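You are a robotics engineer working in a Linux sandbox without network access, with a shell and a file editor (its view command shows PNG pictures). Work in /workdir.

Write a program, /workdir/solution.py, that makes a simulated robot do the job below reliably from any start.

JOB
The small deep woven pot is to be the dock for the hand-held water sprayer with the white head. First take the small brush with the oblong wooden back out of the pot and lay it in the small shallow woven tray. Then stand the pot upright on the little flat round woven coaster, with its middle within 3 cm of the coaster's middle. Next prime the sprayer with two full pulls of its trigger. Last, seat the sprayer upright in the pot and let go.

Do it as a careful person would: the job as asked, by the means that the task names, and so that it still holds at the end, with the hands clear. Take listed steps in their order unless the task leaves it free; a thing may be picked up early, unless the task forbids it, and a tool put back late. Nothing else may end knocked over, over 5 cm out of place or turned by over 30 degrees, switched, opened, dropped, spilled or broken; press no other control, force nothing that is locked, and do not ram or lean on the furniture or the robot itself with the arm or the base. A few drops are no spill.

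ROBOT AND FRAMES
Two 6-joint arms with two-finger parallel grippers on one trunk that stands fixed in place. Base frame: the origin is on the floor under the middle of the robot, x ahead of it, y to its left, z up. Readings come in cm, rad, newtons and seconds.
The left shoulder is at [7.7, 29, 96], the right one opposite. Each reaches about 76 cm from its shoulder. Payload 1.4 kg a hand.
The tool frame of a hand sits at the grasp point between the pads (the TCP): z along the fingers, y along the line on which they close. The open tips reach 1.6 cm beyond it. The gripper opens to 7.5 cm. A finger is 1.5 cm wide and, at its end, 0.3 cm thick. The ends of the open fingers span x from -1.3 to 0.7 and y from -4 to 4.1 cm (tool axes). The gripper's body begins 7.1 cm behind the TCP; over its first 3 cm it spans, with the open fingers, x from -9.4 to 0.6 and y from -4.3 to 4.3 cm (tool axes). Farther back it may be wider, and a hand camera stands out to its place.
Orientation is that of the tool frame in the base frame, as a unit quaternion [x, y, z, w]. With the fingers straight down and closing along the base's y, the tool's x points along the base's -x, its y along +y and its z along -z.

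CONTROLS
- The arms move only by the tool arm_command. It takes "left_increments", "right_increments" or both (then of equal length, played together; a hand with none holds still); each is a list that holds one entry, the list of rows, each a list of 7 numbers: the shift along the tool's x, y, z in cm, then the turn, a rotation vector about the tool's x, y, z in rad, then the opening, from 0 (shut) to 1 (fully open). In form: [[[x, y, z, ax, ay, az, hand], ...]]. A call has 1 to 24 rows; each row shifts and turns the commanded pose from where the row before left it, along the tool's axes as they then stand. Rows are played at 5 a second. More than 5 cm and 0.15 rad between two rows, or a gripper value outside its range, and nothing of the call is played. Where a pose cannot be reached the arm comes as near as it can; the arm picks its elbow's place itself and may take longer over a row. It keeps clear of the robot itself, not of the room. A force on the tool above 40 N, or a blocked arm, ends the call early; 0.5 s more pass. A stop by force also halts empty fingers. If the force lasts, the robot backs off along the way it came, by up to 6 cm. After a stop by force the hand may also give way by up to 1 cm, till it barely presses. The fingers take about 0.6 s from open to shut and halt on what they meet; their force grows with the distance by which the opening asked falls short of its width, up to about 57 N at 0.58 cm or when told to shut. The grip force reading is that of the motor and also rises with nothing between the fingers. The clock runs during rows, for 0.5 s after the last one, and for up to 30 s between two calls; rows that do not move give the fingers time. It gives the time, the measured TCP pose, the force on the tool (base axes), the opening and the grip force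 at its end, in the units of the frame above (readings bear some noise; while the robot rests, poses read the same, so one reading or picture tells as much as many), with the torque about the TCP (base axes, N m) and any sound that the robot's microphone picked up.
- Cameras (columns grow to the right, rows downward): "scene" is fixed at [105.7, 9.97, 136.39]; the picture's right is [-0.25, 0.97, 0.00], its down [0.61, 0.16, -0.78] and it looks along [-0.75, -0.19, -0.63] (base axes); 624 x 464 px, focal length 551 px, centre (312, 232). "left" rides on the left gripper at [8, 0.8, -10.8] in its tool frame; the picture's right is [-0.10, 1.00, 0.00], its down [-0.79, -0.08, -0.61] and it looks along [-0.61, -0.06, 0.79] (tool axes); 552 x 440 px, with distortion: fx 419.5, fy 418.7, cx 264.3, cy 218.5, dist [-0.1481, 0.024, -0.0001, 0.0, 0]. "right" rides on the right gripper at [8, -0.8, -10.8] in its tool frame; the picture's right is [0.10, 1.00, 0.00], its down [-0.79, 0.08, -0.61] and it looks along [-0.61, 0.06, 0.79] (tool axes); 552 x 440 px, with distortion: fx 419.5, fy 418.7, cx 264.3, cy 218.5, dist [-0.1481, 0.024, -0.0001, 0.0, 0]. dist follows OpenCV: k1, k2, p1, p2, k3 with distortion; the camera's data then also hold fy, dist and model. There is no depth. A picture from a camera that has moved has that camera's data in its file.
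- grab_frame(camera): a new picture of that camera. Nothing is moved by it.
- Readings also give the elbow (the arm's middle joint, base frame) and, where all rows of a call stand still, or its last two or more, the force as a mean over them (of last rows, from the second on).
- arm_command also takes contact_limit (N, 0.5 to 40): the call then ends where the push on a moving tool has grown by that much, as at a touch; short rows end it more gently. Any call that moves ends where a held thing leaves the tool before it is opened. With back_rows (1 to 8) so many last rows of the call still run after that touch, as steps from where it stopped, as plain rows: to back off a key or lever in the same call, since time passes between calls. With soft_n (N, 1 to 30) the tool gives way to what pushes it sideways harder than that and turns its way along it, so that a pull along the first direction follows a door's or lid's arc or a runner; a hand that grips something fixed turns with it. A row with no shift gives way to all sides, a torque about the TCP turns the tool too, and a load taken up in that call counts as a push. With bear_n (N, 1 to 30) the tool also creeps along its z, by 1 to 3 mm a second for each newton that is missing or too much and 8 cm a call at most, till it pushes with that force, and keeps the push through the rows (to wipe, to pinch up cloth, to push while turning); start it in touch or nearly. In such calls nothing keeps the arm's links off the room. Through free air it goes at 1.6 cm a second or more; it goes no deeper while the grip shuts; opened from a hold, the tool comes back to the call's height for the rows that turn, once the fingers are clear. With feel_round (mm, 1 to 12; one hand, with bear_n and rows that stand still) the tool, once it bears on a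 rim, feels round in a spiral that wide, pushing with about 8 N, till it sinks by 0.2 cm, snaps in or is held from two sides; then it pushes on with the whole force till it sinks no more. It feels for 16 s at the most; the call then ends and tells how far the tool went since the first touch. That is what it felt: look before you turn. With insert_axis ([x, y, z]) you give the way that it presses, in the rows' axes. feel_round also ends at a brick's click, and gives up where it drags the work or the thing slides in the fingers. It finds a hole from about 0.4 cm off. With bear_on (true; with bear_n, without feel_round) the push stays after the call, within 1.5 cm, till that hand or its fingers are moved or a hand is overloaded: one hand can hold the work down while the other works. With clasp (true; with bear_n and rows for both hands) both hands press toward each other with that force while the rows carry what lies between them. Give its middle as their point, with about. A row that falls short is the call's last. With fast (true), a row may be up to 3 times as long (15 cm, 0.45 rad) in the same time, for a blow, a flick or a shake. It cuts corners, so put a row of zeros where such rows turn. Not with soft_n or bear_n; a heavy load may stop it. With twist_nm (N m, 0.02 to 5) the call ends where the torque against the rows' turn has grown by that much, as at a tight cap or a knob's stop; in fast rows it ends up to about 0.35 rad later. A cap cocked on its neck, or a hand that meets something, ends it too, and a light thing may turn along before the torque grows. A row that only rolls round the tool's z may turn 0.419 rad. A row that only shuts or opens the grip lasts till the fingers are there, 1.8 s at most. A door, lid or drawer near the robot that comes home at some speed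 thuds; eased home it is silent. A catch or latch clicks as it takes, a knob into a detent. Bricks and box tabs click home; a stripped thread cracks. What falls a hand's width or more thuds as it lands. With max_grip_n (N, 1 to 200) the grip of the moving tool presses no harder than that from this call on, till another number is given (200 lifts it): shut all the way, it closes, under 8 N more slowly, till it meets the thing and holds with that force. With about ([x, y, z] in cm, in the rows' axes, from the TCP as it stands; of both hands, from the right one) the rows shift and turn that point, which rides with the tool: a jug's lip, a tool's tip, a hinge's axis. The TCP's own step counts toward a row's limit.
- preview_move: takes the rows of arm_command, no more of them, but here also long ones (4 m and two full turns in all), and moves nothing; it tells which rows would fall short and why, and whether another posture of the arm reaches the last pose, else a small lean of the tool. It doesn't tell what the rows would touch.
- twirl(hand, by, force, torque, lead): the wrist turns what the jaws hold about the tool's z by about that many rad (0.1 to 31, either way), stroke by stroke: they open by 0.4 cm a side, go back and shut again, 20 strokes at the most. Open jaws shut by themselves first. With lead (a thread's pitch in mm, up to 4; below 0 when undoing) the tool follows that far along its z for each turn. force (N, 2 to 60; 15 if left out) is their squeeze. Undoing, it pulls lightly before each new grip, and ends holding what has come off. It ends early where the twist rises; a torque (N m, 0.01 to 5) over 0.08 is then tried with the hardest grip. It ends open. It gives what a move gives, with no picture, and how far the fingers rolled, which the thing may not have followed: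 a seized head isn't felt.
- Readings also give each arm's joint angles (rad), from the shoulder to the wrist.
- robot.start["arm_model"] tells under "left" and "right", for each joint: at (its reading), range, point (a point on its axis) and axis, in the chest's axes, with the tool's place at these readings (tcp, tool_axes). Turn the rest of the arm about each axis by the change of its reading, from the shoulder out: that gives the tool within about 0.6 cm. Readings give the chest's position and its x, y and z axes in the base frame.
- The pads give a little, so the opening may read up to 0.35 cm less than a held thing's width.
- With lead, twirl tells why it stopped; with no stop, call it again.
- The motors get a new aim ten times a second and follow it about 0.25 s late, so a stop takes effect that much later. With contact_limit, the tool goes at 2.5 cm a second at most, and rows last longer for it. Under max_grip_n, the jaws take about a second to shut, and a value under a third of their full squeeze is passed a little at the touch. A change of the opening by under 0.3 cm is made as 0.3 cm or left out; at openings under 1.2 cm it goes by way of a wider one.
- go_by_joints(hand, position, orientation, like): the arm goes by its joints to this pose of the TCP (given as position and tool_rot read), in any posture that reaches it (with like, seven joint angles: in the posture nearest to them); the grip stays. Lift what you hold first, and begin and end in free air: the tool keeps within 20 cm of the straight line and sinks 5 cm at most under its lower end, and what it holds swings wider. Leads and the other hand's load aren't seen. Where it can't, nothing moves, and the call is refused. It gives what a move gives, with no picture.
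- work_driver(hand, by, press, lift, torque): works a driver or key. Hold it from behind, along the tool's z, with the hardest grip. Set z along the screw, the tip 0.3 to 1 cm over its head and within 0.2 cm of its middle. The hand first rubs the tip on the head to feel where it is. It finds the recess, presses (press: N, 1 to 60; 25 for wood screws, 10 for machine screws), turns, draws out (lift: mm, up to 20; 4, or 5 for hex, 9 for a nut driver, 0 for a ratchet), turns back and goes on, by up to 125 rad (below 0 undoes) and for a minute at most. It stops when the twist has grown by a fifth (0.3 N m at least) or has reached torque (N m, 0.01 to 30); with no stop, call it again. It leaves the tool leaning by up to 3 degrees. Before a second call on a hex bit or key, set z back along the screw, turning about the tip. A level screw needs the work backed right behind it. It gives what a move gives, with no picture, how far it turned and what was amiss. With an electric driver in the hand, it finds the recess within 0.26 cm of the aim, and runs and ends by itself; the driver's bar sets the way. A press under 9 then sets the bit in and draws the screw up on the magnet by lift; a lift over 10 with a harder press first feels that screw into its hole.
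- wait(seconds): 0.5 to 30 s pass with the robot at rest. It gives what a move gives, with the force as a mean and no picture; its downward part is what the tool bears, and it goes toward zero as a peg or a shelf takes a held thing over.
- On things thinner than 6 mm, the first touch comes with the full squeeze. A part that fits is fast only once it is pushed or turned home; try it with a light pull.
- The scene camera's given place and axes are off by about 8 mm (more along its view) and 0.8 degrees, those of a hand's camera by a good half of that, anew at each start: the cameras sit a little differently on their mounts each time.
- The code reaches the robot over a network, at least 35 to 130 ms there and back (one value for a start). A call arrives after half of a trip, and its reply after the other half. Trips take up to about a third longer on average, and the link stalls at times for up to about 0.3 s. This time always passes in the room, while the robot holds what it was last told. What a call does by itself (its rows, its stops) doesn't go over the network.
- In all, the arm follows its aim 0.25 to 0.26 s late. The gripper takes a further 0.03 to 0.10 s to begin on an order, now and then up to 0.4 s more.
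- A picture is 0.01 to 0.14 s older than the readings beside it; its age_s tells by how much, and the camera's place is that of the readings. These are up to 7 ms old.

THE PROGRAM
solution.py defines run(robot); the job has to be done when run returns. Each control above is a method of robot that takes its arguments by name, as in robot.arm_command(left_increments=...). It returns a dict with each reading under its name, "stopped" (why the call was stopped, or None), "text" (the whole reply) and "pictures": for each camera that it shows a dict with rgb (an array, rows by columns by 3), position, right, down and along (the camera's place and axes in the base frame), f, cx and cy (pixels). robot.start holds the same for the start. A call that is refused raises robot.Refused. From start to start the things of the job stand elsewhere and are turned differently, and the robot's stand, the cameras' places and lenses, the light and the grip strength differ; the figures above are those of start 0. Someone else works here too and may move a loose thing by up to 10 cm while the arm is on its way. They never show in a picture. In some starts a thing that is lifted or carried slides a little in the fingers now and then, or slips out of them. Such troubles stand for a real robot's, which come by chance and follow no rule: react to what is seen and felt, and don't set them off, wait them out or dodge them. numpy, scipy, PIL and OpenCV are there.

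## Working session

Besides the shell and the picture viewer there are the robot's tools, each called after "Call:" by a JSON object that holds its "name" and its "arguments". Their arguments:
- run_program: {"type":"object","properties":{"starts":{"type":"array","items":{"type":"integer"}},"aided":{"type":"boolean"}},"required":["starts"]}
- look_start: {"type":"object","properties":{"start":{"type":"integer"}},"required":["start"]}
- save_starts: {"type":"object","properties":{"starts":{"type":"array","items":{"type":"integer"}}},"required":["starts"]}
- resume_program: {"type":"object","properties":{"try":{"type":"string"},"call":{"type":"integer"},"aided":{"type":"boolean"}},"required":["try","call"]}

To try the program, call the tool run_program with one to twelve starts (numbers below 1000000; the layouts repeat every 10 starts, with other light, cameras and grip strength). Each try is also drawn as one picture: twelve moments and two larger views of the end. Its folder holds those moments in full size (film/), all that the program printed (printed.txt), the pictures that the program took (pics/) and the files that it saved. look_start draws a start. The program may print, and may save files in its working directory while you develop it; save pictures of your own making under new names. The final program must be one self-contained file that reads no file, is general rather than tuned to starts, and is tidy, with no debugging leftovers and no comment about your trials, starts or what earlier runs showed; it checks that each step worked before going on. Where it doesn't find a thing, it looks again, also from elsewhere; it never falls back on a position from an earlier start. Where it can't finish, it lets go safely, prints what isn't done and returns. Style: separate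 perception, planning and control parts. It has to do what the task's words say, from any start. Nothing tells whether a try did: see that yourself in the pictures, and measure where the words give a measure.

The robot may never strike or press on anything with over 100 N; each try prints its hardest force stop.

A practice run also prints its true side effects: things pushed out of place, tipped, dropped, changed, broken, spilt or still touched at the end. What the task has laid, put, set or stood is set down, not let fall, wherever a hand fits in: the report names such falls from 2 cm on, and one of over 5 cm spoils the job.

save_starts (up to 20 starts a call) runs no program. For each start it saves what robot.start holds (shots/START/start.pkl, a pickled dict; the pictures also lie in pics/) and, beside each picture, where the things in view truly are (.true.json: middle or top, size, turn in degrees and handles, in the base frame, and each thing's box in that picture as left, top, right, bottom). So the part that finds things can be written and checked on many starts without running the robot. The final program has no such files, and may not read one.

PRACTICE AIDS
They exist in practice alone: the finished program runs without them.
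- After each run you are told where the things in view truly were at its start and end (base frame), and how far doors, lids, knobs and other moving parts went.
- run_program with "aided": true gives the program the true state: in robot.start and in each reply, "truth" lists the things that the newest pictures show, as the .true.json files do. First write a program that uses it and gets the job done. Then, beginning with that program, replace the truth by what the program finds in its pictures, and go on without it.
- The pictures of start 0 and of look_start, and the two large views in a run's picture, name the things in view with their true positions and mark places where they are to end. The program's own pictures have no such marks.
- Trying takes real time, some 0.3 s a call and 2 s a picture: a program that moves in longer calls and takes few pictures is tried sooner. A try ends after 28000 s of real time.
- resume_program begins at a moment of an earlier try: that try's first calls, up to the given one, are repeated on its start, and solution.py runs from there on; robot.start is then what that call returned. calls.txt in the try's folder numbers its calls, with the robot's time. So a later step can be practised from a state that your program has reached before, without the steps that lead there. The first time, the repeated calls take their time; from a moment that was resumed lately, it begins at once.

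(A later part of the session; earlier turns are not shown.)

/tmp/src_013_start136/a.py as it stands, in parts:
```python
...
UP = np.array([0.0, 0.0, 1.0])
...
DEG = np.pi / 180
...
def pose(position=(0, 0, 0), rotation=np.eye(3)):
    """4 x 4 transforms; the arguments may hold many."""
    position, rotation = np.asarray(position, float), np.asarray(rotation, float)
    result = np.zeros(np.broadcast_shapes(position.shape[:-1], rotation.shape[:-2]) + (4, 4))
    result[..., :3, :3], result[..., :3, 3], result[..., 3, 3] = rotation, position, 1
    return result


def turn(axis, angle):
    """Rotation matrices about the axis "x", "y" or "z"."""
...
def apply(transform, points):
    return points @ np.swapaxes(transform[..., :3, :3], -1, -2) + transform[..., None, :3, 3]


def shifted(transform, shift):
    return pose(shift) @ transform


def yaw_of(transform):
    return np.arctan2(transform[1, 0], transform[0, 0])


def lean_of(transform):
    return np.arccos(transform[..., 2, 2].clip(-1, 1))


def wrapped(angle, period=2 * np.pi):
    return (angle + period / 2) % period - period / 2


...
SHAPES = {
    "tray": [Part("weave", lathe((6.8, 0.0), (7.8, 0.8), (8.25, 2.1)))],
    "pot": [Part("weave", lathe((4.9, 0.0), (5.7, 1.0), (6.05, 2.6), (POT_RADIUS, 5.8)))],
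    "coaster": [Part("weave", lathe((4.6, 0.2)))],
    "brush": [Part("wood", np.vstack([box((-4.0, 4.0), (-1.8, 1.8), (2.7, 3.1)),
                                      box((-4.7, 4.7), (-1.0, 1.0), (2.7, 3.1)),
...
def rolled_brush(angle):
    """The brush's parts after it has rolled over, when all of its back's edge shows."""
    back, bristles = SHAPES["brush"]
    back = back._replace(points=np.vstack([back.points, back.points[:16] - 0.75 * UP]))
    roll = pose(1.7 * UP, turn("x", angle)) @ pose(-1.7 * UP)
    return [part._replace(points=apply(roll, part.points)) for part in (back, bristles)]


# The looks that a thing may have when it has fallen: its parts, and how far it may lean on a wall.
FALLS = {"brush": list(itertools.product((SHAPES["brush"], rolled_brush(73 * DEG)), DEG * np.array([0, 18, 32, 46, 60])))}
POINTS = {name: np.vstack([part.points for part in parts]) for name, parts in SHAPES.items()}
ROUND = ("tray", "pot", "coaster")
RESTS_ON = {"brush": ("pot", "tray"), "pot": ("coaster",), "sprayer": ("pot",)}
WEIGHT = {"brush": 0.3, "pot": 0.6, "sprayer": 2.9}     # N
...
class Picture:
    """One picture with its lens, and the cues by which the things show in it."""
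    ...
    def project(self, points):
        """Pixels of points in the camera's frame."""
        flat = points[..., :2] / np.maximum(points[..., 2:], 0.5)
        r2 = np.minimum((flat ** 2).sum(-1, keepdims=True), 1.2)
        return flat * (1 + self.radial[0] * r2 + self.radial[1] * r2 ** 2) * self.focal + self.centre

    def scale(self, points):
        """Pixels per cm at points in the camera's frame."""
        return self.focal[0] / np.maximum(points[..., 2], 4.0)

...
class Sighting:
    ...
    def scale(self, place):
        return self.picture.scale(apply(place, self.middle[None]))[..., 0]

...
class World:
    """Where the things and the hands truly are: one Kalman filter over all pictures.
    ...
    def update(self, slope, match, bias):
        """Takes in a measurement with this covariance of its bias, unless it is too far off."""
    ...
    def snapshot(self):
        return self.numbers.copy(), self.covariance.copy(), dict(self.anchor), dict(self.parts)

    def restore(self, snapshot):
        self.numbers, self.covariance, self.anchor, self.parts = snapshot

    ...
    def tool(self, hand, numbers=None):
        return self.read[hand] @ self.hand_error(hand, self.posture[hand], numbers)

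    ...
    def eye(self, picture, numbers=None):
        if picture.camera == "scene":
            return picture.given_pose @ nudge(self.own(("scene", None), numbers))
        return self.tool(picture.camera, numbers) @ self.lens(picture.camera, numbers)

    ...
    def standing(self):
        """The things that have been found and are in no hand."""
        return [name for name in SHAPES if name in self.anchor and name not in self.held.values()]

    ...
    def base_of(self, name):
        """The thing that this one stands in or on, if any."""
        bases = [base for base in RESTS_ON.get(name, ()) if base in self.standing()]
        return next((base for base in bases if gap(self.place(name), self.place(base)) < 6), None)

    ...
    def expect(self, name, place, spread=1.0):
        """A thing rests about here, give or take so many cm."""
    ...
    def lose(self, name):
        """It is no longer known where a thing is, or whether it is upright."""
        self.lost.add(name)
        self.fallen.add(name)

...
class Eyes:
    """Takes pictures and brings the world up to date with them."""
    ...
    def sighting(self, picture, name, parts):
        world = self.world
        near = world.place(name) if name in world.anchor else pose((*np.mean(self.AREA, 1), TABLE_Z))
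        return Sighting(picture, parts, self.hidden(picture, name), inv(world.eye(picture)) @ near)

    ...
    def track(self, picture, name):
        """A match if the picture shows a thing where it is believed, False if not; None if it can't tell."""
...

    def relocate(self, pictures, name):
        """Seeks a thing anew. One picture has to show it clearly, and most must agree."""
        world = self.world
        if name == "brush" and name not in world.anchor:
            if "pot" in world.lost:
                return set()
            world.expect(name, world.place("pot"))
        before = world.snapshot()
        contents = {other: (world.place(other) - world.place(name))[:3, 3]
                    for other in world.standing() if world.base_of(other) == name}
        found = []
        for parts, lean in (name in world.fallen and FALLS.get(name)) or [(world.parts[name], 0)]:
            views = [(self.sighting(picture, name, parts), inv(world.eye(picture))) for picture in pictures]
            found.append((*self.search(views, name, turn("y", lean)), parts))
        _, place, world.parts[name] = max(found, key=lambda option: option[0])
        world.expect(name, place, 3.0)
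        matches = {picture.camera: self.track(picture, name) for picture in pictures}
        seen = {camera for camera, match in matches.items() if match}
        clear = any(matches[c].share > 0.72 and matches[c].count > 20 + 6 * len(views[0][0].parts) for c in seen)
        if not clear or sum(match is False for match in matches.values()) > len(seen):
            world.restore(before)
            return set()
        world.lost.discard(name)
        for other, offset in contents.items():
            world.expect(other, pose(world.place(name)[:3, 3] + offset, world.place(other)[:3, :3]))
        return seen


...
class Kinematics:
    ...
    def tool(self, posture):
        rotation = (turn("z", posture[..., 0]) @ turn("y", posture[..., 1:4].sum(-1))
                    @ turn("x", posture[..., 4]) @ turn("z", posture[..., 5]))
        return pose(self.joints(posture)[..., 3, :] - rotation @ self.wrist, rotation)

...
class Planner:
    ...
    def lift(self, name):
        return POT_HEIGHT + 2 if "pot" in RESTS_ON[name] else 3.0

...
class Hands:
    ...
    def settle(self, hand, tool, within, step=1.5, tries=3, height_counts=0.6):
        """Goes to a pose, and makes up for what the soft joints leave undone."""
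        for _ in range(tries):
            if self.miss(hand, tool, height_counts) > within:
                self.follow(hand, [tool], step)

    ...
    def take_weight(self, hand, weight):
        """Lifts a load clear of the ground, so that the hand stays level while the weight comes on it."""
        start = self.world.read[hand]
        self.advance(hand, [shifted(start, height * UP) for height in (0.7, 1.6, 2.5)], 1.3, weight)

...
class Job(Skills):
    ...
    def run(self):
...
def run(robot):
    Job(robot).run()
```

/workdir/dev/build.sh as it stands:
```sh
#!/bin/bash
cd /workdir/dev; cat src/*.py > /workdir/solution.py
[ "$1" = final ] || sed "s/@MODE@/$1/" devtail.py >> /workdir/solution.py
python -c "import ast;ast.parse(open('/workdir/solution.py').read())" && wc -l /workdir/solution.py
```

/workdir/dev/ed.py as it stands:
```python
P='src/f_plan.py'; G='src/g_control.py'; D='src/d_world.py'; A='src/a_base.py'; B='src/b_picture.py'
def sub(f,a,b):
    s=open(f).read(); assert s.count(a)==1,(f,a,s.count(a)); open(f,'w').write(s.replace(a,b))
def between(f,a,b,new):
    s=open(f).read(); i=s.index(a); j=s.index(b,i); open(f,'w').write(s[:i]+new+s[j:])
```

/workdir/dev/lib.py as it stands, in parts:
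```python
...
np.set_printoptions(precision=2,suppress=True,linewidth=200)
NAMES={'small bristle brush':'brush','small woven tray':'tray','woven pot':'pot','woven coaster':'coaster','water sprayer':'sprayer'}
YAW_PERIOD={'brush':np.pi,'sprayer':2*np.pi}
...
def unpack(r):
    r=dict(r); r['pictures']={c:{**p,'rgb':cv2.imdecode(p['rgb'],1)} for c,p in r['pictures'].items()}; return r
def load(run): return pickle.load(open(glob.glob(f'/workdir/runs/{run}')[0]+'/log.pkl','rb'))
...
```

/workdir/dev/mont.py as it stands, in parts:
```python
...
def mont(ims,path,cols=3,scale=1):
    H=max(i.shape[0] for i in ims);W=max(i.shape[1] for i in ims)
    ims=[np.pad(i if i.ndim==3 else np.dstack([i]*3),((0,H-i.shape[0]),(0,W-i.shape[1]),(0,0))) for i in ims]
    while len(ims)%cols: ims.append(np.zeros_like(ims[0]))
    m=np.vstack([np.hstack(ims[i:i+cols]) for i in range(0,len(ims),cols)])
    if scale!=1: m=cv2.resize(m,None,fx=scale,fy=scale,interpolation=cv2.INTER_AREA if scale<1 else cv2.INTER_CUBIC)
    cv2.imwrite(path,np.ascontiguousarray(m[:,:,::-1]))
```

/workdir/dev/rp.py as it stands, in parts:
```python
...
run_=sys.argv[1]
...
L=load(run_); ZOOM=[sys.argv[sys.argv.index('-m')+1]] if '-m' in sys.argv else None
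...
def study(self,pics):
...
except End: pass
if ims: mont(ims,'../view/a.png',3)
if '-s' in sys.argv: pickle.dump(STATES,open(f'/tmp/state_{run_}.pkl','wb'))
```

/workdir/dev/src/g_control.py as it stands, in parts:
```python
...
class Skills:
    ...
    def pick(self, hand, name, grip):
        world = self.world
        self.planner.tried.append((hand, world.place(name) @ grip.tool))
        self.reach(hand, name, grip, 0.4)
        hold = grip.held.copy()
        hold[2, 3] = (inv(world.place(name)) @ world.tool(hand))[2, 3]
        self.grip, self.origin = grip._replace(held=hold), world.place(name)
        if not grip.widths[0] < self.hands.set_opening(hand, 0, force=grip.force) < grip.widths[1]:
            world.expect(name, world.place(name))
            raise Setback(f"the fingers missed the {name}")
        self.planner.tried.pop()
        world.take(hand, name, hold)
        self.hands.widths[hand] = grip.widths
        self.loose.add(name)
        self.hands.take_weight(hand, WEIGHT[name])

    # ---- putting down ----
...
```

View /workdir/view/a.png

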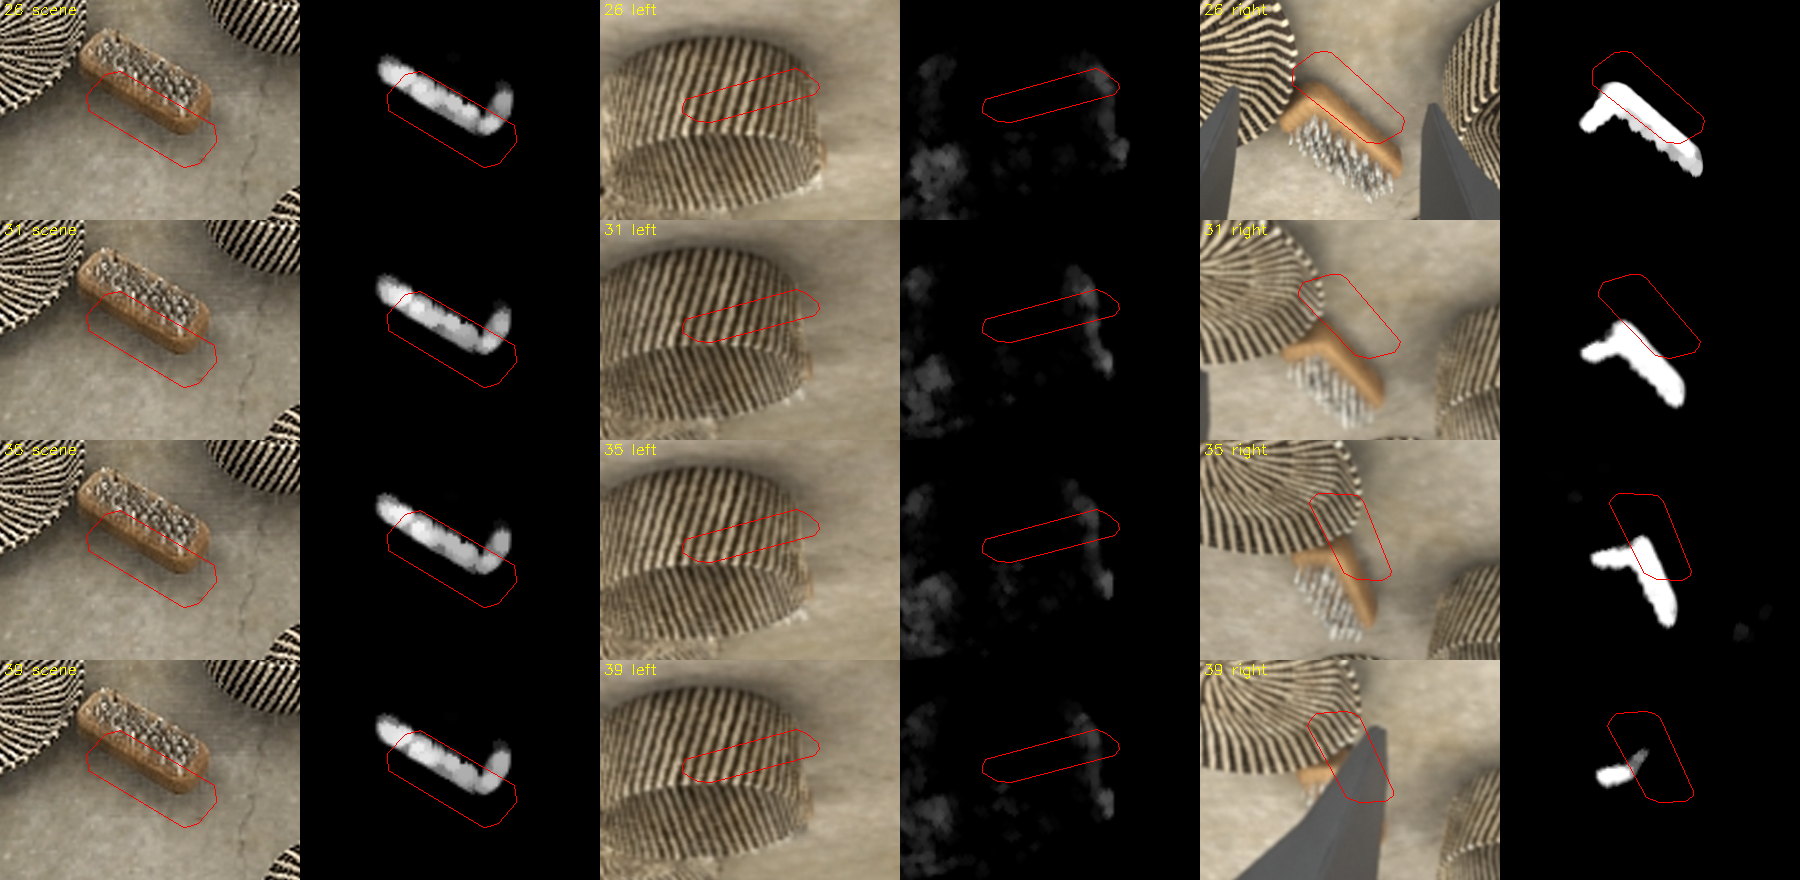

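```bash
cd /workdir/dev; python - <<'E' 2>&1 | tail
from ed import *
between(A,"# The looks that a thing may have","POINTS =",'''# The looks that a thing may have when it has fallen: its parts, and how far it may lean on a wall.
FALLS = {"brush": list(itertools.product((SHAPES["brush"], rolled_brush(75 * DEG), rolled_brush(np.pi)),
                                         DEG * np.array([0, 18, 32, 46, 60])))}
''')
s=open(D).read(); i=s.index("    def relocate(self")
s=s[:i]+'''    def confirm(self, pictures, name, place, parts):
        """The cameras that show a thing in this pose; one has to show it clearly, and most must agree."""
        self.world.parts[name] = parts
        self.world.expect(name, place, 3.0)
        matches = {picture.camera: self.track(picture, name) for picture in pictures}
        seen = {camera for camera, match in matches.items() if match}
        needed = 20 + 6 * sum(bool(part.cue) for part in parts)
        clear = any(matches[camera].share > 0.72 and matches[camera].count > needed for camera in seen)
        return seen if clear and sum(match is False for match in matches.values()) <= len(seen) else set()

    def relocate(self, pictures, name):
        """Seeks a thing anew, in every attitude that it may have; tells which cameras show it."""
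        world = self.world
        if name == "brush" and name not in world.anchor:
            if "pot" in world.lost:
                return set()
            world.expect(name, world.place("pot"))
        contents = {other: (world.place(other) - world.place(name))[:3, 3]
                    for other in world.standing() if world.base_of(other) == name}
        found = []
        for parts, lean in (name in world.fallen and FALLS.get(name)) or [(world.parts[name], 0)]:
            views = [(self.sighting(picture, name, parts), inv(world.eye(picture))) for picture in pictures]
            score, place = self.search(views, name, turn("y", lean))
            before = world.snapshot()
            seen = self.confirm(pictures, name, place, parts)
            found += [(score + 0.3 * len(seen), seen, world.snapshot())] * bool(seen)
            world.restore(before)
        if not found:
            return set()
        _, seen, state = max(found, key=lambda option: option[0])
        world.restore(state)
        world.lost.discard(name)
        for other, offset in contents.items():
            world.expect(other, pose(world.place(name)[:3, 3] + offset, world.place(other)[:3, :3]))
        return seen
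'''
open(D,'w').write(s)
E
cat > fb.py <<'E'
"""brush attitude search on recorded pictures: fb.py RUN:call,call[:call,call] ... (replays the run's own code up to there, searches with the present code)"""
import sys,os,subprocess,pickle
from lib import *
ims=[]
KIND=list(dict((id(q),q) for q,_ in FALLS['brush']).values())
def kind(p): return 'usb'[[q is p for q in KIND].index(True)]
s0,c0=Eyes.search,Eyes.confirm; O=[]
def search(self,v,n,a): r=s0(self,v,n,a); O.append([r[0],round(lean_of(a)/DEG)]); return r
def confirm(self,p,n,pl,parts): r=c0(self,p,n,pl,parts); O[-1]+=[kind(parts),''.join(sorted(c[0] for c in r)),np.linalg.norm(apply(pl,np.array([[0,0,1.7]]))[0,:2]-tb['centre'][:2])]; return r
Eyes.search,Eyes.confirm=search,confirm
for a in sys.argv[1:]:
  run_,*groups=a.split(':'); f=f'/tmp/state_{run_}.pkl'; L=load(run_)
  groups=[[int(x) for x in g.split(',')] for g in groups]
  if not os.path.exists(f): subprocess.run(['python','rp.py',run_,'-s','-r','0,60'],stdout=subprocess.DEVNULL)
  S=pickle.load(open(f,'rb'))
  for g in groups:
    tb=[t for i in range(g[-1]) for t in L[i][2].get('truth') or [] if t['name']=='small bristle brush' and 'centre' in t][-1]
    w=World(unpack(L[0][2])); st,T=S[min(i for i in S if i>=g[-1])]; w.__dict__.update({k:v for k,v in st.items()}); w.parts=dict(SHAPES)
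    pics=[Picture(c,p) for i in g for c,p in unpack(L[i][2])['pictures'].items()]; O.clear()
    w.expect('brush',pose(np.array(tb['centre'])+(2,2,0))); w.lose('brush'); e=Eyes(None,w); t0=time.time()
    seen=e.study(pics)['brush']; pl=w.place('brush'); O[:]=O[-len(FALLS['brush']):]
    print(run_[4:],g[0],' '.join(f'{s:.2f}:{k}{l}[{c}]{d:.1f}' for s,l,k,c,d in sorted(O,key=lambda o:-o[0]-.3*len(o[3])-9*bool(o[3]))[:4]),'| got' if seen else '| NONE',kind(w.parts['brush']),np.round(apply(pl,np.array([[0,0,1.7]]))[0]-tb['centre'],1),f"yaw {wrapped(yaw_of(pl)-tb['yaw']*DEG,np.pi)/DEG:.0f} lean {lean_of(pl)/DEG:.0f} true tilt {tb['tilt']} {time.time()-t0:.1f}s")
    for p in pics:
        E=inv(w.eye(p)); c=p.project(apply(E@pl,np.array([[0,0,2.]])))[0]; s=float(p.scale((E@pl)[:3,3])); im=p.rgb.astype(np.uint8)
        M=np.array([[12/s,0,100-c[0]*12/s],[0,12/s,80-c[1]*12/s]])
        a=cv2.warpAffine(im,M,(200,160),flags=cv2.INTER_CUBIC)
        h=cv2.convexHull(np.round(p.project(apply(E@pl,w.parts['brush'][0].points))@M[:,:2].T+M[:,2]).astype(np.int32))
        cv2.polylines(a,[h],True,(0,255,0) if p.camera in seen else (255,0,0),1)
        cv2.putText(a,f'{run_[9:]} {g[0]} {p.camera[0]}',(3,14),0,.5,(255,255,0),1); ims.append(a)
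mont(ims,'../view/a.png',6)
E
for r in 012_start131 012_start132 012_start133 012_start134 012_start135 012_start136 012_start137 012_start138 012_start139 012_start140 013_start135 010_start114 007_start8; do echo -n "$r: "; grep grab ../runs/$r/calls.txt | awk '$1>17 && $1<40{printf "%s ",$1}'; echo; done
```

```text
012_start131: 30 31 32 36 37 39 
012_start132: 27 28 29 33 34 36 38 
012_start133: 27 28 29 32 33 35 37 
012_start134: 20 21 22 26 27 28 34 35 36 
012_start135: 25 26 27 31 32 34 36 
012_start136: 28 29 30 33 34 36 38 
012_start137: 26 27 28 32 33 35 37 
012_start138: 26 27 28 32 33 35 37 
012_start139: 27 28 29 32 33 35 37 
012_start140: 30 31 32 36 37 39 
013_start135: 24 25 26 29 30 32 34 
010_start114: 21 22 23 28 29 31 33 
007_start8: 22 25 26 27 28 29 30 34 35 36 37 38 39 
```

```bash
cd /workdir/dev; cat > fbset.sh <<'E'
python fb.py 013_start136:26,27,28:31,32,33 012_start131:30,31,32 012_start132:27,28,29 012_start133:27,28,29 012_start134:34,35,36 012_start135:25,26,27 012_start136:28,29,30 012_start137:26,27,28 012_start138:26,27,28 012_start139:27,28,29 012_start140:30,31,32 013_start135:24,25,26 010_start114:21,22,23 011_start125:25,26,27:30,31,32 2>&1 | tail -20
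E
sh fbset.sh
```

```text
start136 26 1.05:b0[rs]0.3 0.93:b18[rs]0.2 0.84:u60[]8.4 0.82:b32[]4.3 | got b [-0.1 -0.3  0. ] yaw -1 lean 0 true tilt 180 7.0s
start136 31 1.05:b0[rs]0.2 0.95:b18[rs]0.1 0.84:b32[]4.6 0.81:u46[]9.2 | got b [-0.2 -0.3  0. ] yaw -1 lean 0 true tilt 180 6.6s
start131 30 1.96:u18[lrs]1.1 1.68:u32[lrs]1.3 1.65:b18[lrs]0.2 1.65:b32[lrs]0.3 | got u [ 0.5 -0.1 -1.1] yaw 2 lean 0 true tilt 16 6.1s
start132 27 1.24:u46[lr]0.7 1.22:u60[lr]0.7 0.99:b60[lr]3.2 0.98:u32[lr]2.0 | got u [-0.7  0.2 -0.2] yaw 1 lean 42 true tilt 38 6.2s
start133 27 1.88:s0[rs]0.4 1.70:s18[rs]0.7 1.35:s60[rs]2.1 1.32:s32[rs]0.6 | got s [-0.7  0.  -0.1] yaw -0 lean 0 true tilt 90 6.3s
start134 34 0.53:u0[]23.2 0.45:b0[]30.2 0.44:s0[]28.1 0.25:u18[]14.4 | NONE u [  5.2 -17.3 -85.1] yaw -2 lean 158 true tilt 3 7.4s
start135 25 1.68:u0[lrs]0.2 1.59:u18[lrs]0.4 1.31:u32[lrs]0.5 1.34:s0[ls]1.2 | got u [ 0.3 -0.2 -0. ] yaw 1 lean 0 true tilt 0 6.9s
start136 28 1.97:s0[rs]0.7 1.84:s18[rs]0.4 1.46:s32[rs]1.3 1.24:s46[rs]0.1 | got s [-0.3 -0.  -0.1] yaw -0 lean 0 true tilt 90 5.9s
start137 26 1.36:s0[rs]0.5 1.25:s18[rs]0.3 0.96:s32[rs]0.5 0.82:u60[s]3.0 | got s [-0.1  0.3 -0.1] yaw -1 lean 0 true tilt 90 6.5s
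start138 26 1.80:s0[lr]0.2 1.57:s18[lr]1.7 1.22:u0[]0.7 0.89:b0[]1.1 | got s [-0.2 -0.1 -0.1] yaw 0 lean 0 true tilt 90 6.0s
start139 27 2.17:u0[rs]0.4 1.86:b18[rs]0.1 1.70:s18[ls]0.4 1.25:b0[rs]0.2 | got u [0.1 0.2 0. ] yaw -1 lean 0 true tilt 0 6.7s
start140 30 1.77:u0[rs]0.8 1.60:u18[rs]0.7 1.36:b18[rs]0.5 1.27:u32[rs]0.5 | got u [ 0.4  0.2 -0. ] yaw 1 lean 0 true tilt 0 6.5s
start135 24 1.56:s0[ls]0.5 1.44:s18[ls]0.5 1.30:s32[ls]0.3 0.93:b46[s]2.4 | got s [ 0.7  0.2 -0.1] yaw 1 lean 0 true tilt 90 6.3s
start114 21 1.59:u46[lrs]0.8 1.58:u60[lrs]0.8 1.23:s46[lrs]0.6 1.11:u32[lrs]3.8 | got u [0.2 0.4 0. ] yaw 0 lean 51 true tilt 49 6.4s
start125 25 0.69:s32[s]1.3 0.58:b60[s]2.8 0.48:u46[s]3.0 0.76:s18[]0.6 | got s [ 1.1 -0.8  2. ] yaw 8 lean 34 true tilt 78 7.0s
start125 30 1.13:s32[ls]1.2 1.06:u46[ls]2.4 0.89:b46[ls]1.7 0.89:b60[ls]2.5 | got s [ 1.7 -1.8  1.2] yaw 15 lean 36 true tilt 78 6.8s
```

View /workdir/view/a.png

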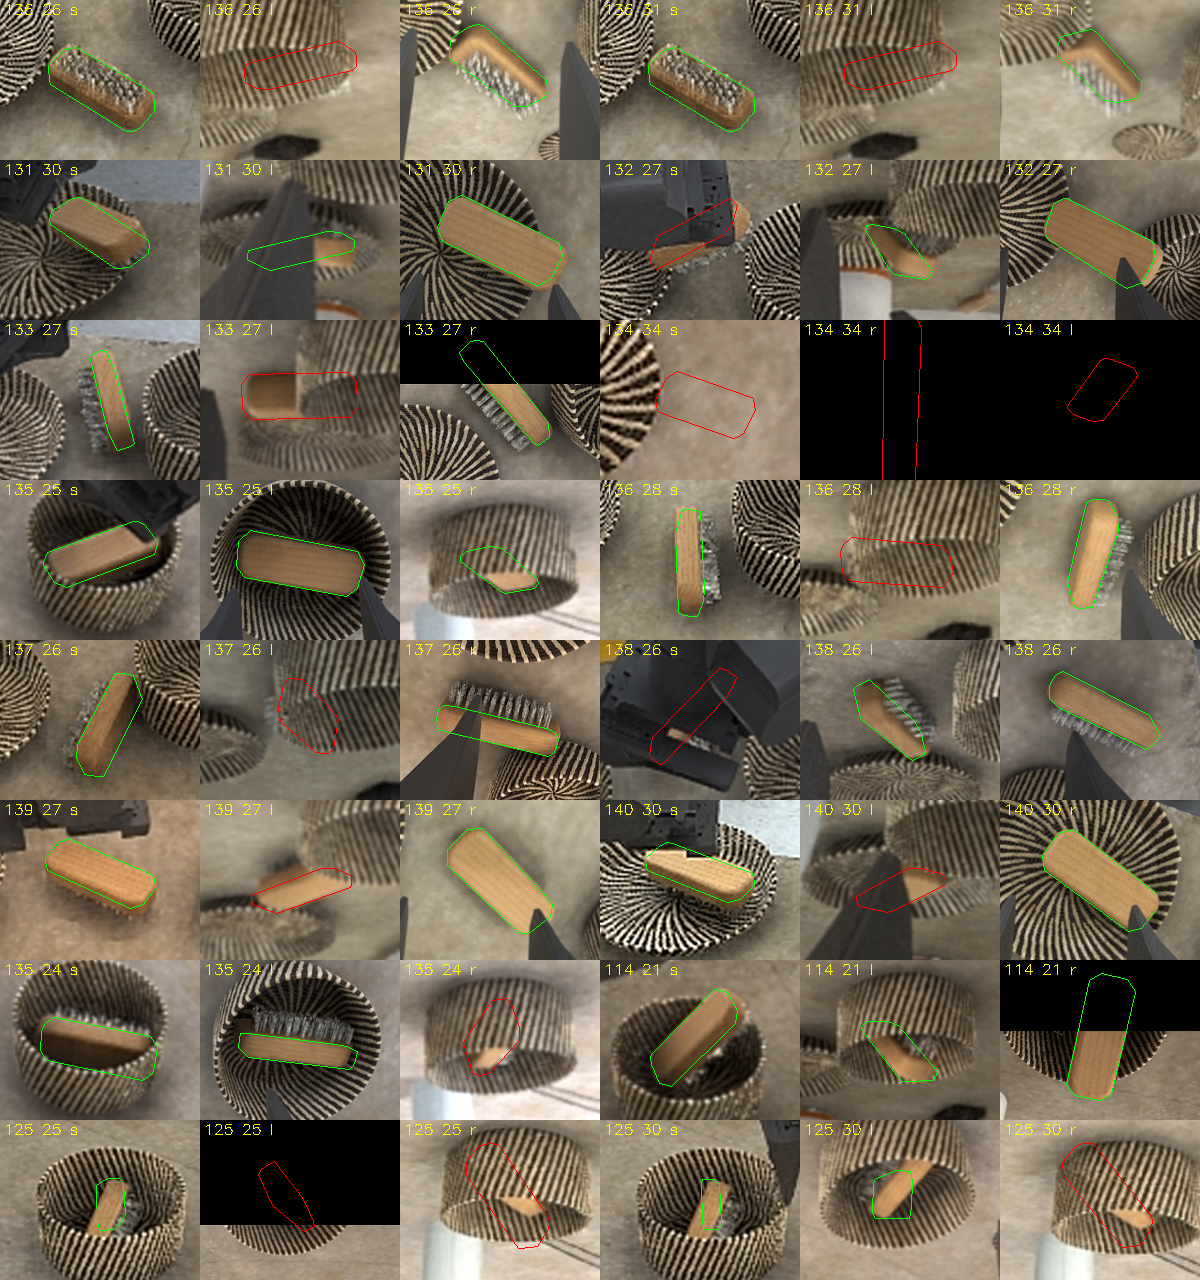

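```bash
cd /workdir/dev; python - <<'E' 2>&1 | tail
from ed import *
sub(G,'''        self.hands.take_weight(hand, WEIGHT[name])
''','''        lifted = shifted(world.tool(hand), self.planner.lift(name) * UP)
        self.hands.take_weight(hand, WEIGHT[name])
        self.hands.settle(hand, lifted, 1.5, step=1.8, tries=1)
''')
E
./build.sh sprayer
```

```text
1543 /workdir/solution.py
```

Call:
{"name": "run_program", "arguments": {"starts": [141,142,143,144,145,146,147,148,149,150], "aided": true}}

```text
start 141: the program ran to its end; ended at 321 s after 208 calls; force stops 0; side effects: none; picture: runs/014_start141/film.png
truly, at the start (base frame, cm): small bristle brush middle [38.1, 1.0, 74.1], turned -90.0 degrees; small woven tray middle [38.0, -25.3, 73.1], turned -1.0 degrees; woven pot middle [38.1, 1.0, 75.0], turned -90.0 degrees; woven coaster middle [61.7, 1.9, 72.2], turned -115.0 degrees; trigger of the sprayer middle [51.1, 20.9, 89.1], turned to -0.0 degrees (shut 0.0, open 20.0); water sprayer middle [51.1, 17.0, 79.8], turned -90.0 degrees; woven pot top [38.1, 1.0, 72.3], turned -90.0 degrees; spray head of the water sprayer middle [51.1, 18.7, 83.1], turned -90.0 degrees
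truly, at the end (base frame, cm): small bristle brush middle [38.3, -25.2, 74.1], turned -134.0 degrees; small woven tray middle [38.0, -25.3, 73.1], turned -1.0 degrees; woven pot middle [62.3, 1.6, 75.3], turned -67.0 degrees; woven coaster middle [61.7, 1.9, 72.2], turned -115.0 degrees; trigger of the sprayer middle [66.3, 4.0, 89.9], turned to -0.0 degrees (shut 0.0, open 20.0); water sprayer middle [63.3, 1.5, 80.6], turned -140.0 degrees; lid middle [46.0, -49.0, 83.9], turned -90.0 degrees; wood varnish tin middle [46.0, -49.0, 77.8], turned -90.0 degrees; whole vine middle [45.1, 51.3, 72.4]; whole vine middle [46.2, 52.0, 72.4]; peeled vine middle [30.6, 57.5, 72.1]; paint brush middle [57.1, -37.0, 72.8], turned 85.0 degrees; whole vine middle [46.2, 60.9, 72.4]; whole vine middle [36.3, 66.3, 72.4]
truly, parts that move: trigger of the sprayer turns from 0 (shut) to 20 (open) degrees: -0 at the start, -0 to 20 on the way, -0 at the end
Trying to lay the brush in the tray: the brush has slipped
[made sprayer slip at call 143 ]
Trying to seat the sprayer in the pot: the sprayer has slipped
Trying to seat the sprayer in the pot: the sprayer has slipped
The job is done.

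start 142: the program ran to its end; ended at 213 s after 153 calls; force stops 0; side effects: sprayer was dropped, not set down; water sprayer was let fall 7 cm into its place; picture: runs/014_start142/film.png
truly, at the start (base frame, cm): small bristle brush middle [47.0, -11.8, 74.1], turned -90.0 degrees; small woven tray middle [45.0, -32.4, 73.1], turned 90.0 degrees; woven pot middle [47.0, -11.8, 75.0], turned -90.0 degrees; woven coaster middle [67.9, -13.2, 72.2], turned -130.0 degrees; trigger of the sprayer middle [60.0, 8.1, 89.1], turned to -0.0 degrees (shut 0.0, open 20.0); water sprayer middle [60.0, 4.2, 79.8], turned -90.0 degrees; woven pot top [47.0, -11.8, 72.3], turned -90.0 degrees; whole vine middle [45.1, 51.3, 72.4]; lid middle [46.0, -49.0, 83.9], turned -90.0 degrees; whole vine middle [46.2, 52.0, 72.4]; spray head of the water sprayer middle [60.0, 5.9, 83.1], turned -90.0 degrees; peeled vine middle [30.6, 57.5, 72.1]; short piece of vine middle [34.2, 60.3, 72.1]; wood varnish tin middle [46.0, -49.0, 77.8], turned -90.0 degrees
truly, at the end (base frame, cm): small bristle brush middle [45.3, -32.2, 74.1], turned -141.0 degrees; small woven tray middle [45.0, -32.4, 73.1], turned 90.0 degrees; woven pot middle [67.8, -13.5, 75.3], turned -106.0 degrees; trigger of the sprayer middle [72.5, -11.1, 89.9], turned to -0.0 degrees (shut 0.0, open 20.0); water sprayer middle [68.9, -12.6, 80.6], turned -157.0 degrees; lid middle [46.0, -49.0, 83.9], turned -90.0 degrees; wood varnish tin middle [46.0, -49.0, 77.8], turned -90.0 degrees; whole vine middle [45.1, 51.3, 72.4]; peeled vine middle [30.6, 57.5, 72.1]; whole vine middle [46.2, 52.0, 72.4]; spray head of the water sprayer middle [70.5, -11.9, 83.9], turned -157.0 degrees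; paint brush middle [66.0, -49.8, 72.8], turned 85.0 degrees
truly, parts that move: trigger of the sprayer turns from 0 (shut) to 20 (open) degrees: -0 at the start, -0 to 20 on the way, -0 at the end; kitchen scale tare button slides from 0 (shut) to 2 (open) mm: -0 at the start, -0 to -0 on the way, -0 at the end
[made sprayer slip at call 110 ]
Trying to seat the sprayer in the pot: the sprayer has slipped
The job is done.

start 143: the program ran to its end; ended at 216 s after 158 calls; force stops 0; side effects: none; picture: runs/014_start143/film.png
truly, at the start (base frame, cm): small bristle brush middle [48.0, -9.0, 74.1], turned -90.0 degrees; small woven tray middle [50.3, -29.3, 73.1], turned -66.0 degrees; woven pot middle [48.0, -9.0, 75.0], turned -90.0 degrees; woven coaster middle [69.9, -5.9, 72.2], turned -134.0 degrees; trigger of the sprayer middle [61.0, 10.9, 89.1], turned to -0.0 degrees (shut 0.0, open 20.0); water sprayer middle [61.0, 7.0, 79.8], turned -90.0 degrees; woven pot top [48.0, -9.0, 72.3], turned -90.0 degrees; spray head of the water sprayer middle [61.0, 8.7, 83.1], turned -90.0 degrees
truly, at the end (base frame, cm): small bristle brush middle [50.6, -29.3, 74.1], turned -140.0 degrees; small woven tray middle [50.3, -29.3, 73.1], turned -66.0 degrees; woven pot middle [69.6, -5.9, 75.3], turned -51.0 degrees; trigger of the sprayer middle [73.6, -2.8, 89.9], turned to -0.0 degrees (shut 0.0, open 20.0); water sprayer middle [70.9, -5.7, 80.6], turned -133.0 degrees; peeled vine middle [35.6, 47.5, 72.1]; whole vine middle [50.1, 41.3, 72.4]; whole vine middle [51.2, 42.0, 72.4]; lid middle [51.0, -59.0, 83.9], turned -90.0 degrees; whole vine middle [41.3, 56.3, 72.4]; whole vine middle [51.2, 50.9, 72.4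]; wood varnish tin middle [51.0, -59.0, 77.8], turned -90.0 degrees; long whole vine middle [35.3, 67.5, 72.2]; whole vine middle [45.0, 66.3, 72.7]; paint brush middle [67.0, -47.0, 72.8], turned 85.0 degrees
truly, parts that move: trigger of the sprayer turns from 0 (shut) to 20 (open) degrees: -0 at the start, -0 to 20 on the way, -0 at the end
[made sprayer slip at call 110 ]
Trying to seat the sprayer in the pot: the sprayer has slipped
The job is done.

start 144: the program ran to its end; ended at 392 s after 247 calls; force stops 0; side effects: none; picture: runs/014_start144/film.png
truly, at the start (base frame, cm): small bristle brush middle [47.0, -10.2, 74.1], turned -90.0 degrees; small woven tray middle [39.5, -27.1, 73.1], turned 92.0 degrees; woven pot middle [47.0, -10.2, 75.0], turned -90.0 degrees; woven coaster middle [71.1, -15.9, 72.2], turned 167.0 degrees; trigger of the sprayer middle [60.0, 9.7, 89.1], turned to -0.0 degrees (shut 0.0, open 20.0); water sprayer middle [60.0, 5.8, 79.8], turned -90.0 degrees; woven pot top [47.0, -10.2, 72.3], turned -90.0 degrees; spray head of the water sprayer middle [60.0, 7.5, 83.1], turned -90.0 degrees; lid middle [46.0, -49.0, 83.9], turned -90.0 degrees
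truly, at the end (base frame, cm): small bristle brush middle [39.3, -27.0, 74.2], turned -36.0 degrees; small woven tray middle [39.5, -27.1, 73.1], turned 92.0 degrees; woven pot middle [70.8, -16.0, 75.3], turned -70.0 degrees; trigger of the sprayer middle [73.8, -13.2, 89.9], turned to -0.0 degrees (shut 0.0, open 20.0); water sprayer middle [71.5, -16.4, 80.6], turned -127.0 degrees; lid middle [46.0, -49.0, 83.9], turned -90.0 degrees; wood varnish tin middle [46.0, -49.0, 77.8], turned -90.0 degrees; whole vine middle [45.1, 51.3, 72.4]; whole vine middle [46.2, 52.0, 72.4]; peeled vine middle [30.6, 57.5, 72.1]
truly, parts that move: trigger of the sprayer turns from 0 (shut) to 20 (open) degrees: -0 at the start, -0 to 20 on the way, -0 at the end
Trying to lay the brush in the tray: the brush has slipped
Trying to lay the brush in the tray: the brush is not where it was
Trying to lay the brush in the tray: the brush is not where it was
Trying to lay the brush in the tray: the brush is not where it was
Trying to lay the brush in the tray: the right camera does not show the brush
[made sprayer slip at call 199 ]
Trying to seat the sprayer in the pot: the sprayer has slipped
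The job is done.

start 145: the program ran to its end; ended at 208 s after 151 calls; force stops 0; side effects: none; picture: runs/014_start145/film.png
truly, at the start (base frame, cm): small bristle brush middle [47.0, 16.5, 74.1], turned -90.0 degrees; small woven tray middle [43.3, -13.7, 73.1], turned -148.0 degrees; woven pot middle [47.0, 16.5, 75.0], turned -90.0 degrees; woven coaster middle [68.6, 13.4, 72.2], turned -164.0 degrees; trigger of the sprayer middle [60.0, 36.4, 89.1], turned to -0.0 degrees (shut 0.0, open 20.0); water sprayer middle [60.0, 32.5, 79.8], turned -90.0 degrees; woven pot top [47.0, 16.5, 72.3], turned -90.0 degrees; lid middle [46.0, -49.0, 83.9], turned -90.0 degrees; wood varnish tin middle [46.0, -49.0, 77.8], turned -90.0 degrees; paint brush middle [66.0, -21.5, 72.8], turned 85.0 degrees; spray head of the water sprayer middle [60.0, 34.2, 83.1], turned -90.0 degrees; whole vine middle [45.1, 51.3, 72.4]; whole vine middle [46.2, 52.0, 72.4]; peeled vine middle [30.6, 57.6, 72.1]
truly, at the end (base frame, cm): small bristle brush middle [43.5, -14.1, 74.1], turned -71.0 degrees; small woven tray middle [43.3, -13.7, 73.1], turned -147.0 degrees; woven pot middle [68.8, 13.3, 75.3], turned -99.0 degrees; trigger of the sprayer middle [72.8, 14.6, 89.9], turned to -0.0 degrees (shut 0.0, open 20.0); water sprayer middle [69.0, 13.3, 80.6], turned -161.0 degrees; lid middle [46.0, -49.0, 83.9], turned -90.0 degrees; wood varnish tin middle [46.0, -49.0, 77.8], turned -90.0 degrees; whole vine middle [45.1, 51.3, 72.4]; peeled vine middle [30.6, 57.6, 72.1]; whole vine middle [46.2, 52.0, 72.4]; whole vine middle [46.1, 60.9, 72.4]; whole vine middle [36.3, 66.3, 72.4]
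truly, parts that move: trigger of the sprayer turns from 0 (shut) to 20 (open) degrees: -0 at the start, -0 to 20 on the way, -0 at the end
[made sprayer slip at call 105 ]
Trying to seat the sprayer in the pot: the sprayer has slipped
The job is done.

start 146: the program ran to its end; ended at 273 s after 190 calls; force stops 0; side effects: none; picture: runs/014_start146/film.png
truly, at the start (base frame, cm): small bristle brush middle [54.6, -9.0, 74.1], turned -90.0 degrees; small woven tray middle [59.3, -30.2, 73.1], turned -170.0 degrees; woven pot middle [54.6, -9.0, 75.0], turned -90.0 degrees; woven coaster middle [74.1, -5.2, 72.2], turned -151.0 degrees; trigger of the sprayer middle [67.6, 10.9, 89.1], turned to -0.0 degrees (shut 0.0, open 20.0); water sprayer middle [67.6, 7.0, 79.8], turned -90.0 degrees; woven pot top [54.6, -9.0, 72.3], turned -90.0 degrees; spray head of the water sprayer middle [67.6, 8.7, 83.1], turned -90.0 degrees
truly, at the end (base frame, cm): small bristle brush middle [59.5, -30.2, 74.1], turned -150.0 degrees; small woven tray middle [59.3, -30.2, 73.1], turned -170.0 degrees; woven pot middle [73.7, -5.7, 75.3], turned -68.0 degrees; trigger of the sprayer middle [78.0, -2.8, 89.9], turned to -0.0 degrees (shut 0.0, open 20.0); water sprayer middle [75.4, -5.8, 80.6], turned -132.0 degrees; peeled vine middle [30.6, 47.5, 72.1]; whole vine middle [45.1, 41.3, 72.4]; whole vine middle [46.2, 42.0, 72.4]; lid middle [46.0, -59.0, 83.9], turned -90.0 degrees; whole vine middle [46.2, 50.9, 72.4]; whole vine middle [36.3, 56.3, 72.4]; wood varnish tin middle [46.0, -59.0, 77.8], turned -90.0 degrees; long whole vine middle [30.3, 67.5, 72.2]
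truly, parts that move: trigger of the sprayer turns from 0 (shut) to 20 (open) degrees: -0 at the start, -0 to 20 on the way, -0 at the end
[made sprayer slip at call 119 ]
Trying to seat the sprayer in the pot: the sprayer has slipped
Putting the sprayer aside: the sprayer does not get over its place
The job is done.

start 147: the program ran to its end; ended at 226 s after 152 calls; force stops 0; side effects: none; picture: runs/014_start147/film.png
truly, at the start (base frame, cm): small bristle brush middle [52.0, -3.9, 74.1], turned -90.0 degrees; small woven tray middle [44.3, -23.5, 73.1], turned 112.0 degrees; woven pot middle [52.0, -3.9, 75.0], turned -90.0 degrees; woven coaster middle [72.4, 0.2, 72.2], turned -28.0 degrees; trigger of the sprayer middle [65.0, 16.0, 89.1], turned to -0.0 degrees (shut 0.0, open 20.0); water sprayer middle [65.0, 12.1, 79.8], turned -90.0 degrees; woven pot top [52.0, -3.9, 72.3], turned -90.0 degrees; spray head of the water sprayer middle [65.0, 13.8, 83.1], turned -90.0 degrees; whole vine middle [50.1, 41.3, 72.4]
truly, at the end (base frame, cm): small bristle brush middle [44.3, -23.2, 74.1], turned -131.0 degrees; small woven tray middle [44.3, -23.5, 73.1], turned 112.0 degrees; woven pot middle [72.9, -0.4, 75.3], turned -58.0 degrees; woven coaster middle [72.4, 0.2, 72.2], turned -27.0 degrees; trigger of the sprayer middle [74.7, 3.8, 89.9], turned to -0.0 degrees (shut 0.0, open 20.0); water sprayer middle [73.9, -0.1, 80.6], turned -101.0 degrees; whole vine middle [50.1, 41.3, 72.4]; whole vine middle [51.2, 42.0, 72.4]; lid middle [51.0, -59.0, 83.9], turned -90.0 degrees; whole vine middle [51.2, 50.9, 72.4]; wood varnish tin middle [51.0, -59.0, 77.8], turned -90.0 degrees; long whole vine middle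 [35.3, 67.5, 72.2]
truly, parts that move: trigger of the sprayer turns from 0 (shut) to 20 (open) degrees: -0 at the start, -0 to 20 on the way, -0 at the end
[made sprayer slip at call 110 ]
Trying to seat the sprayer in the pot: the sprayer has slipped
The job is done.

start 148: the program ran to its end; ended at 243 s after 175 calls; force stops 0; side effects: none; picture: runs/014_start148/film.png
truly, at the start (base frame, cm): small bristle brush middle [47.0, 1.9, 74.1], turned -90.0 degrees; small woven tray middle [43.6, -22.7, 73.1], turned -8.0 degrees; woven pot middle [47.0, 1.9, 75.0], turned -90.0 degrees; woven coaster middle [66.3, 2.2, 72.2], turned -152.0 degrees; trigger of the sprayer middle [60.0, 21.8, 89.1], turned to -0.0 degrees (shut 0.0, open 20.0); water sprayer middle [60.0, 17.9, 79.8], turned -90.0 degrees; woven pot top [47.0, 1.9, 72.3], turned -90.0 degrees; spray head of the water sprayer middle [60.0, 19.6, 83.1], turned -90.0 degrees; whole vine middle [45.1, 46.3, 72.4]
truly, at the end (base frame, cm): small bristle brush middle [43.9, -22.6, 74.1], turned -119.0 degrees; small woven tray middle [43.6, -22.7, 73.1], turned -8.0 degrees; woven pot middle [66.5, 2.0, 75.3], turned -91.0 degrees; woven coaster middle [66.4, 2.2, 72.2], turned -152.0 degrees; trigger of the sprayer middle [68.9, 5.4, 89.9], turned to -0.0 degrees (shut 0.0, open 20.0); water sprayer middle [66.9, 2.0, 80.6], turned -120.0 degrees; peeled vine middle [30.6, 52.5, 72.1]; whole vine middle [45.0, 46.3, 72.4]; whole vine middle [46.2, 47.0, 72.4]; wood varnish tin middle [46.0, -54.0, 77.8], turned -90.0 degrees; whole vine middle [46.2, 55.9, 72.4]; whole vine middle [36.3, 61.3, 72.4]; paint brush middle [66.0, -36.1, 72.8], turned 85.0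 degrees
truly, parts that move: trigger of the sprayer turns from 0 (shut) to 20 (open) degrees: -0 at the start, -0 to 19 on the way, -0 at the end
[made sprayer slip at call 109 ]
Trying to seat the sprayer in the pot: the sprayer has slipped
Trying to seat the sprayer in the pot: the sprayer has slipped
The job is done.

start 149: the program ran to its end; ended at 234 s after 153 calls; force stops 0; side effects: none; picture: runs/014_start149/film.png
truly, at the start (base frame, cm): small bristle brush middle [47.0, -0.6, 74.1], turned -90.0 degrees; small woven tray middle [46.9, -31.9, 73.1], turned -36.0 degrees; woven pot middle [47.0, -0.6, 75.0], turned -90.0 degrees; woven coaster middle [64.7, -1.4, 72.2], turned 11.0 degrees; trigger of the sprayer middle [60.0, 19.3, 89.1], turned to -0.0 degrees (shut 0.0, open 20.0); water sprayer middle [60.0, 15.4, 79.8], turned -90.0 degrees; woven pot top [47.0, -0.6, 72.3], turned -90.0 degrees; spray head of the water sprayer middle [60.0, 17.1, 83.1], turned -90.0 degrees
truly, at the end (base frame, cm): small bristle brush middle [47.0, -31.9, 74.1], turned -141.0 degrees; small woven tray middle [46.9, -31.9, 73.1], turned -36.0 degrees; woven pot middle [65.2, -1.4, 75.3], turned -109.0 degrees; woven coaster middle [64.7, -1.4, 72.2], turned 11.0 degrees; trigger of the sprayer middle [69.3, 1.4, 89.9], turned to -0.0 degrees (shut 0.0, open 20.0); water sprayer middle [66.3, -1.2, 80.6], turned -139.0 degrees; peeled vine middle [30.6, 47.5, 72.1]; whole vine middle [45.1, 41.3, 72.4]; whole vine middle [46.2, 42.0, 72.4]; lid middle [46.0, -59.0, 83.9], turned -90.0 degrees; whole vine middle [36.3, 56.3, 72.4]; whole vine middle [46.2, 50.9, 72.4]; wood varnish tin middle [46.0, -59.0, 77.8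], turned -90.0 degrees; long whole vine middle [30.3, 67.5, 72.2]; paint brush middle [66.0, -38.6, 72.8], turned 85.0 degrees
truly, parts that move: trigger of the sprayer turns from 0 (shut) to 20 (open) degrees: -0 at the start, -0 to 20 on the way, -0 at the end
[made sprayer slip at call 109 ]
Trying to seat the sprayer in the pot: the sprayer has slipped
The job is done.

start 150: the program ran to its end; ended at 215 s after 151 calls; force stops 0; side effects: none; picture: runs/014_start150/film.png
truly, at the start (base frame, cm): small bristle brush middle [39.2, -4.0, 74.1], turned -90.0 degrees; small woven tray middle [37.7, -23.3, 73.1], turned -164.0 degrees; woven pot middle [39.2, -4.0, 75.0], turned -90.0 degrees; woven coaster middle [63.7, -3.6, 72.2], turned 13.0 degrees; trigger of the sprayer middle [52.2, 15.9, 89.1], turned to -0.0 degrees (shut 0.0, open 20.0); water sprayer middle [52.2, 12.0, 79.8], turned -90.0 degrees; woven pot top [39.2, -4.0, 72.3], turned -90.0 degrees; spray head of the water sprayer middle [52.2, 13.7, 83.1], turned -90.0 degrees
truly, at the end (base frame, cm): small bristle brush middle [37.9, -23.0, 74.1], turned -120.0 degrees; small woven tray middle [37.7, -23.3, 73.1], turned -164.0 degrees; woven pot middle [64.0, -3.3, 75.3], turned -108.0 degrees; trigger of the sprayer middle [66.7, -0.5, 89.9], turned to -0.0 degrees (shut 0.0, open 20.0); water sprayer middle [64.7, -3.9, 80.6], turned -120.0 degrees; lid middle [46.0, -54.0, 83.9], turned -90.0 degrees; peeled vine middle [30.6, 52.5, 72.1]; whole vine middle [45.1, 46.3, 72.4]; whole vine middle [46.2, 47.0, 72.4]; wood varnish tin middle [46.0, -54.0, 77.8], turned -90.0 degrees; whole vine middle [46.2, 55.9, 72.4]; whole vine middle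 [36.3, 61.3, 72.4]; paint brush middle [58.2, -42.0, 72.8], turned 85.0 degrees
truly, parts that move: trigger of the sprayer turns from 0 (shut) to 20 (open) degrees: -0 at the start, -0 to 20 on the way, -0 at the end
[made sprayer slip at call 107 ]
Trying to seat the sprayer in the pot: the sprayer has slipped
The job is done.
```

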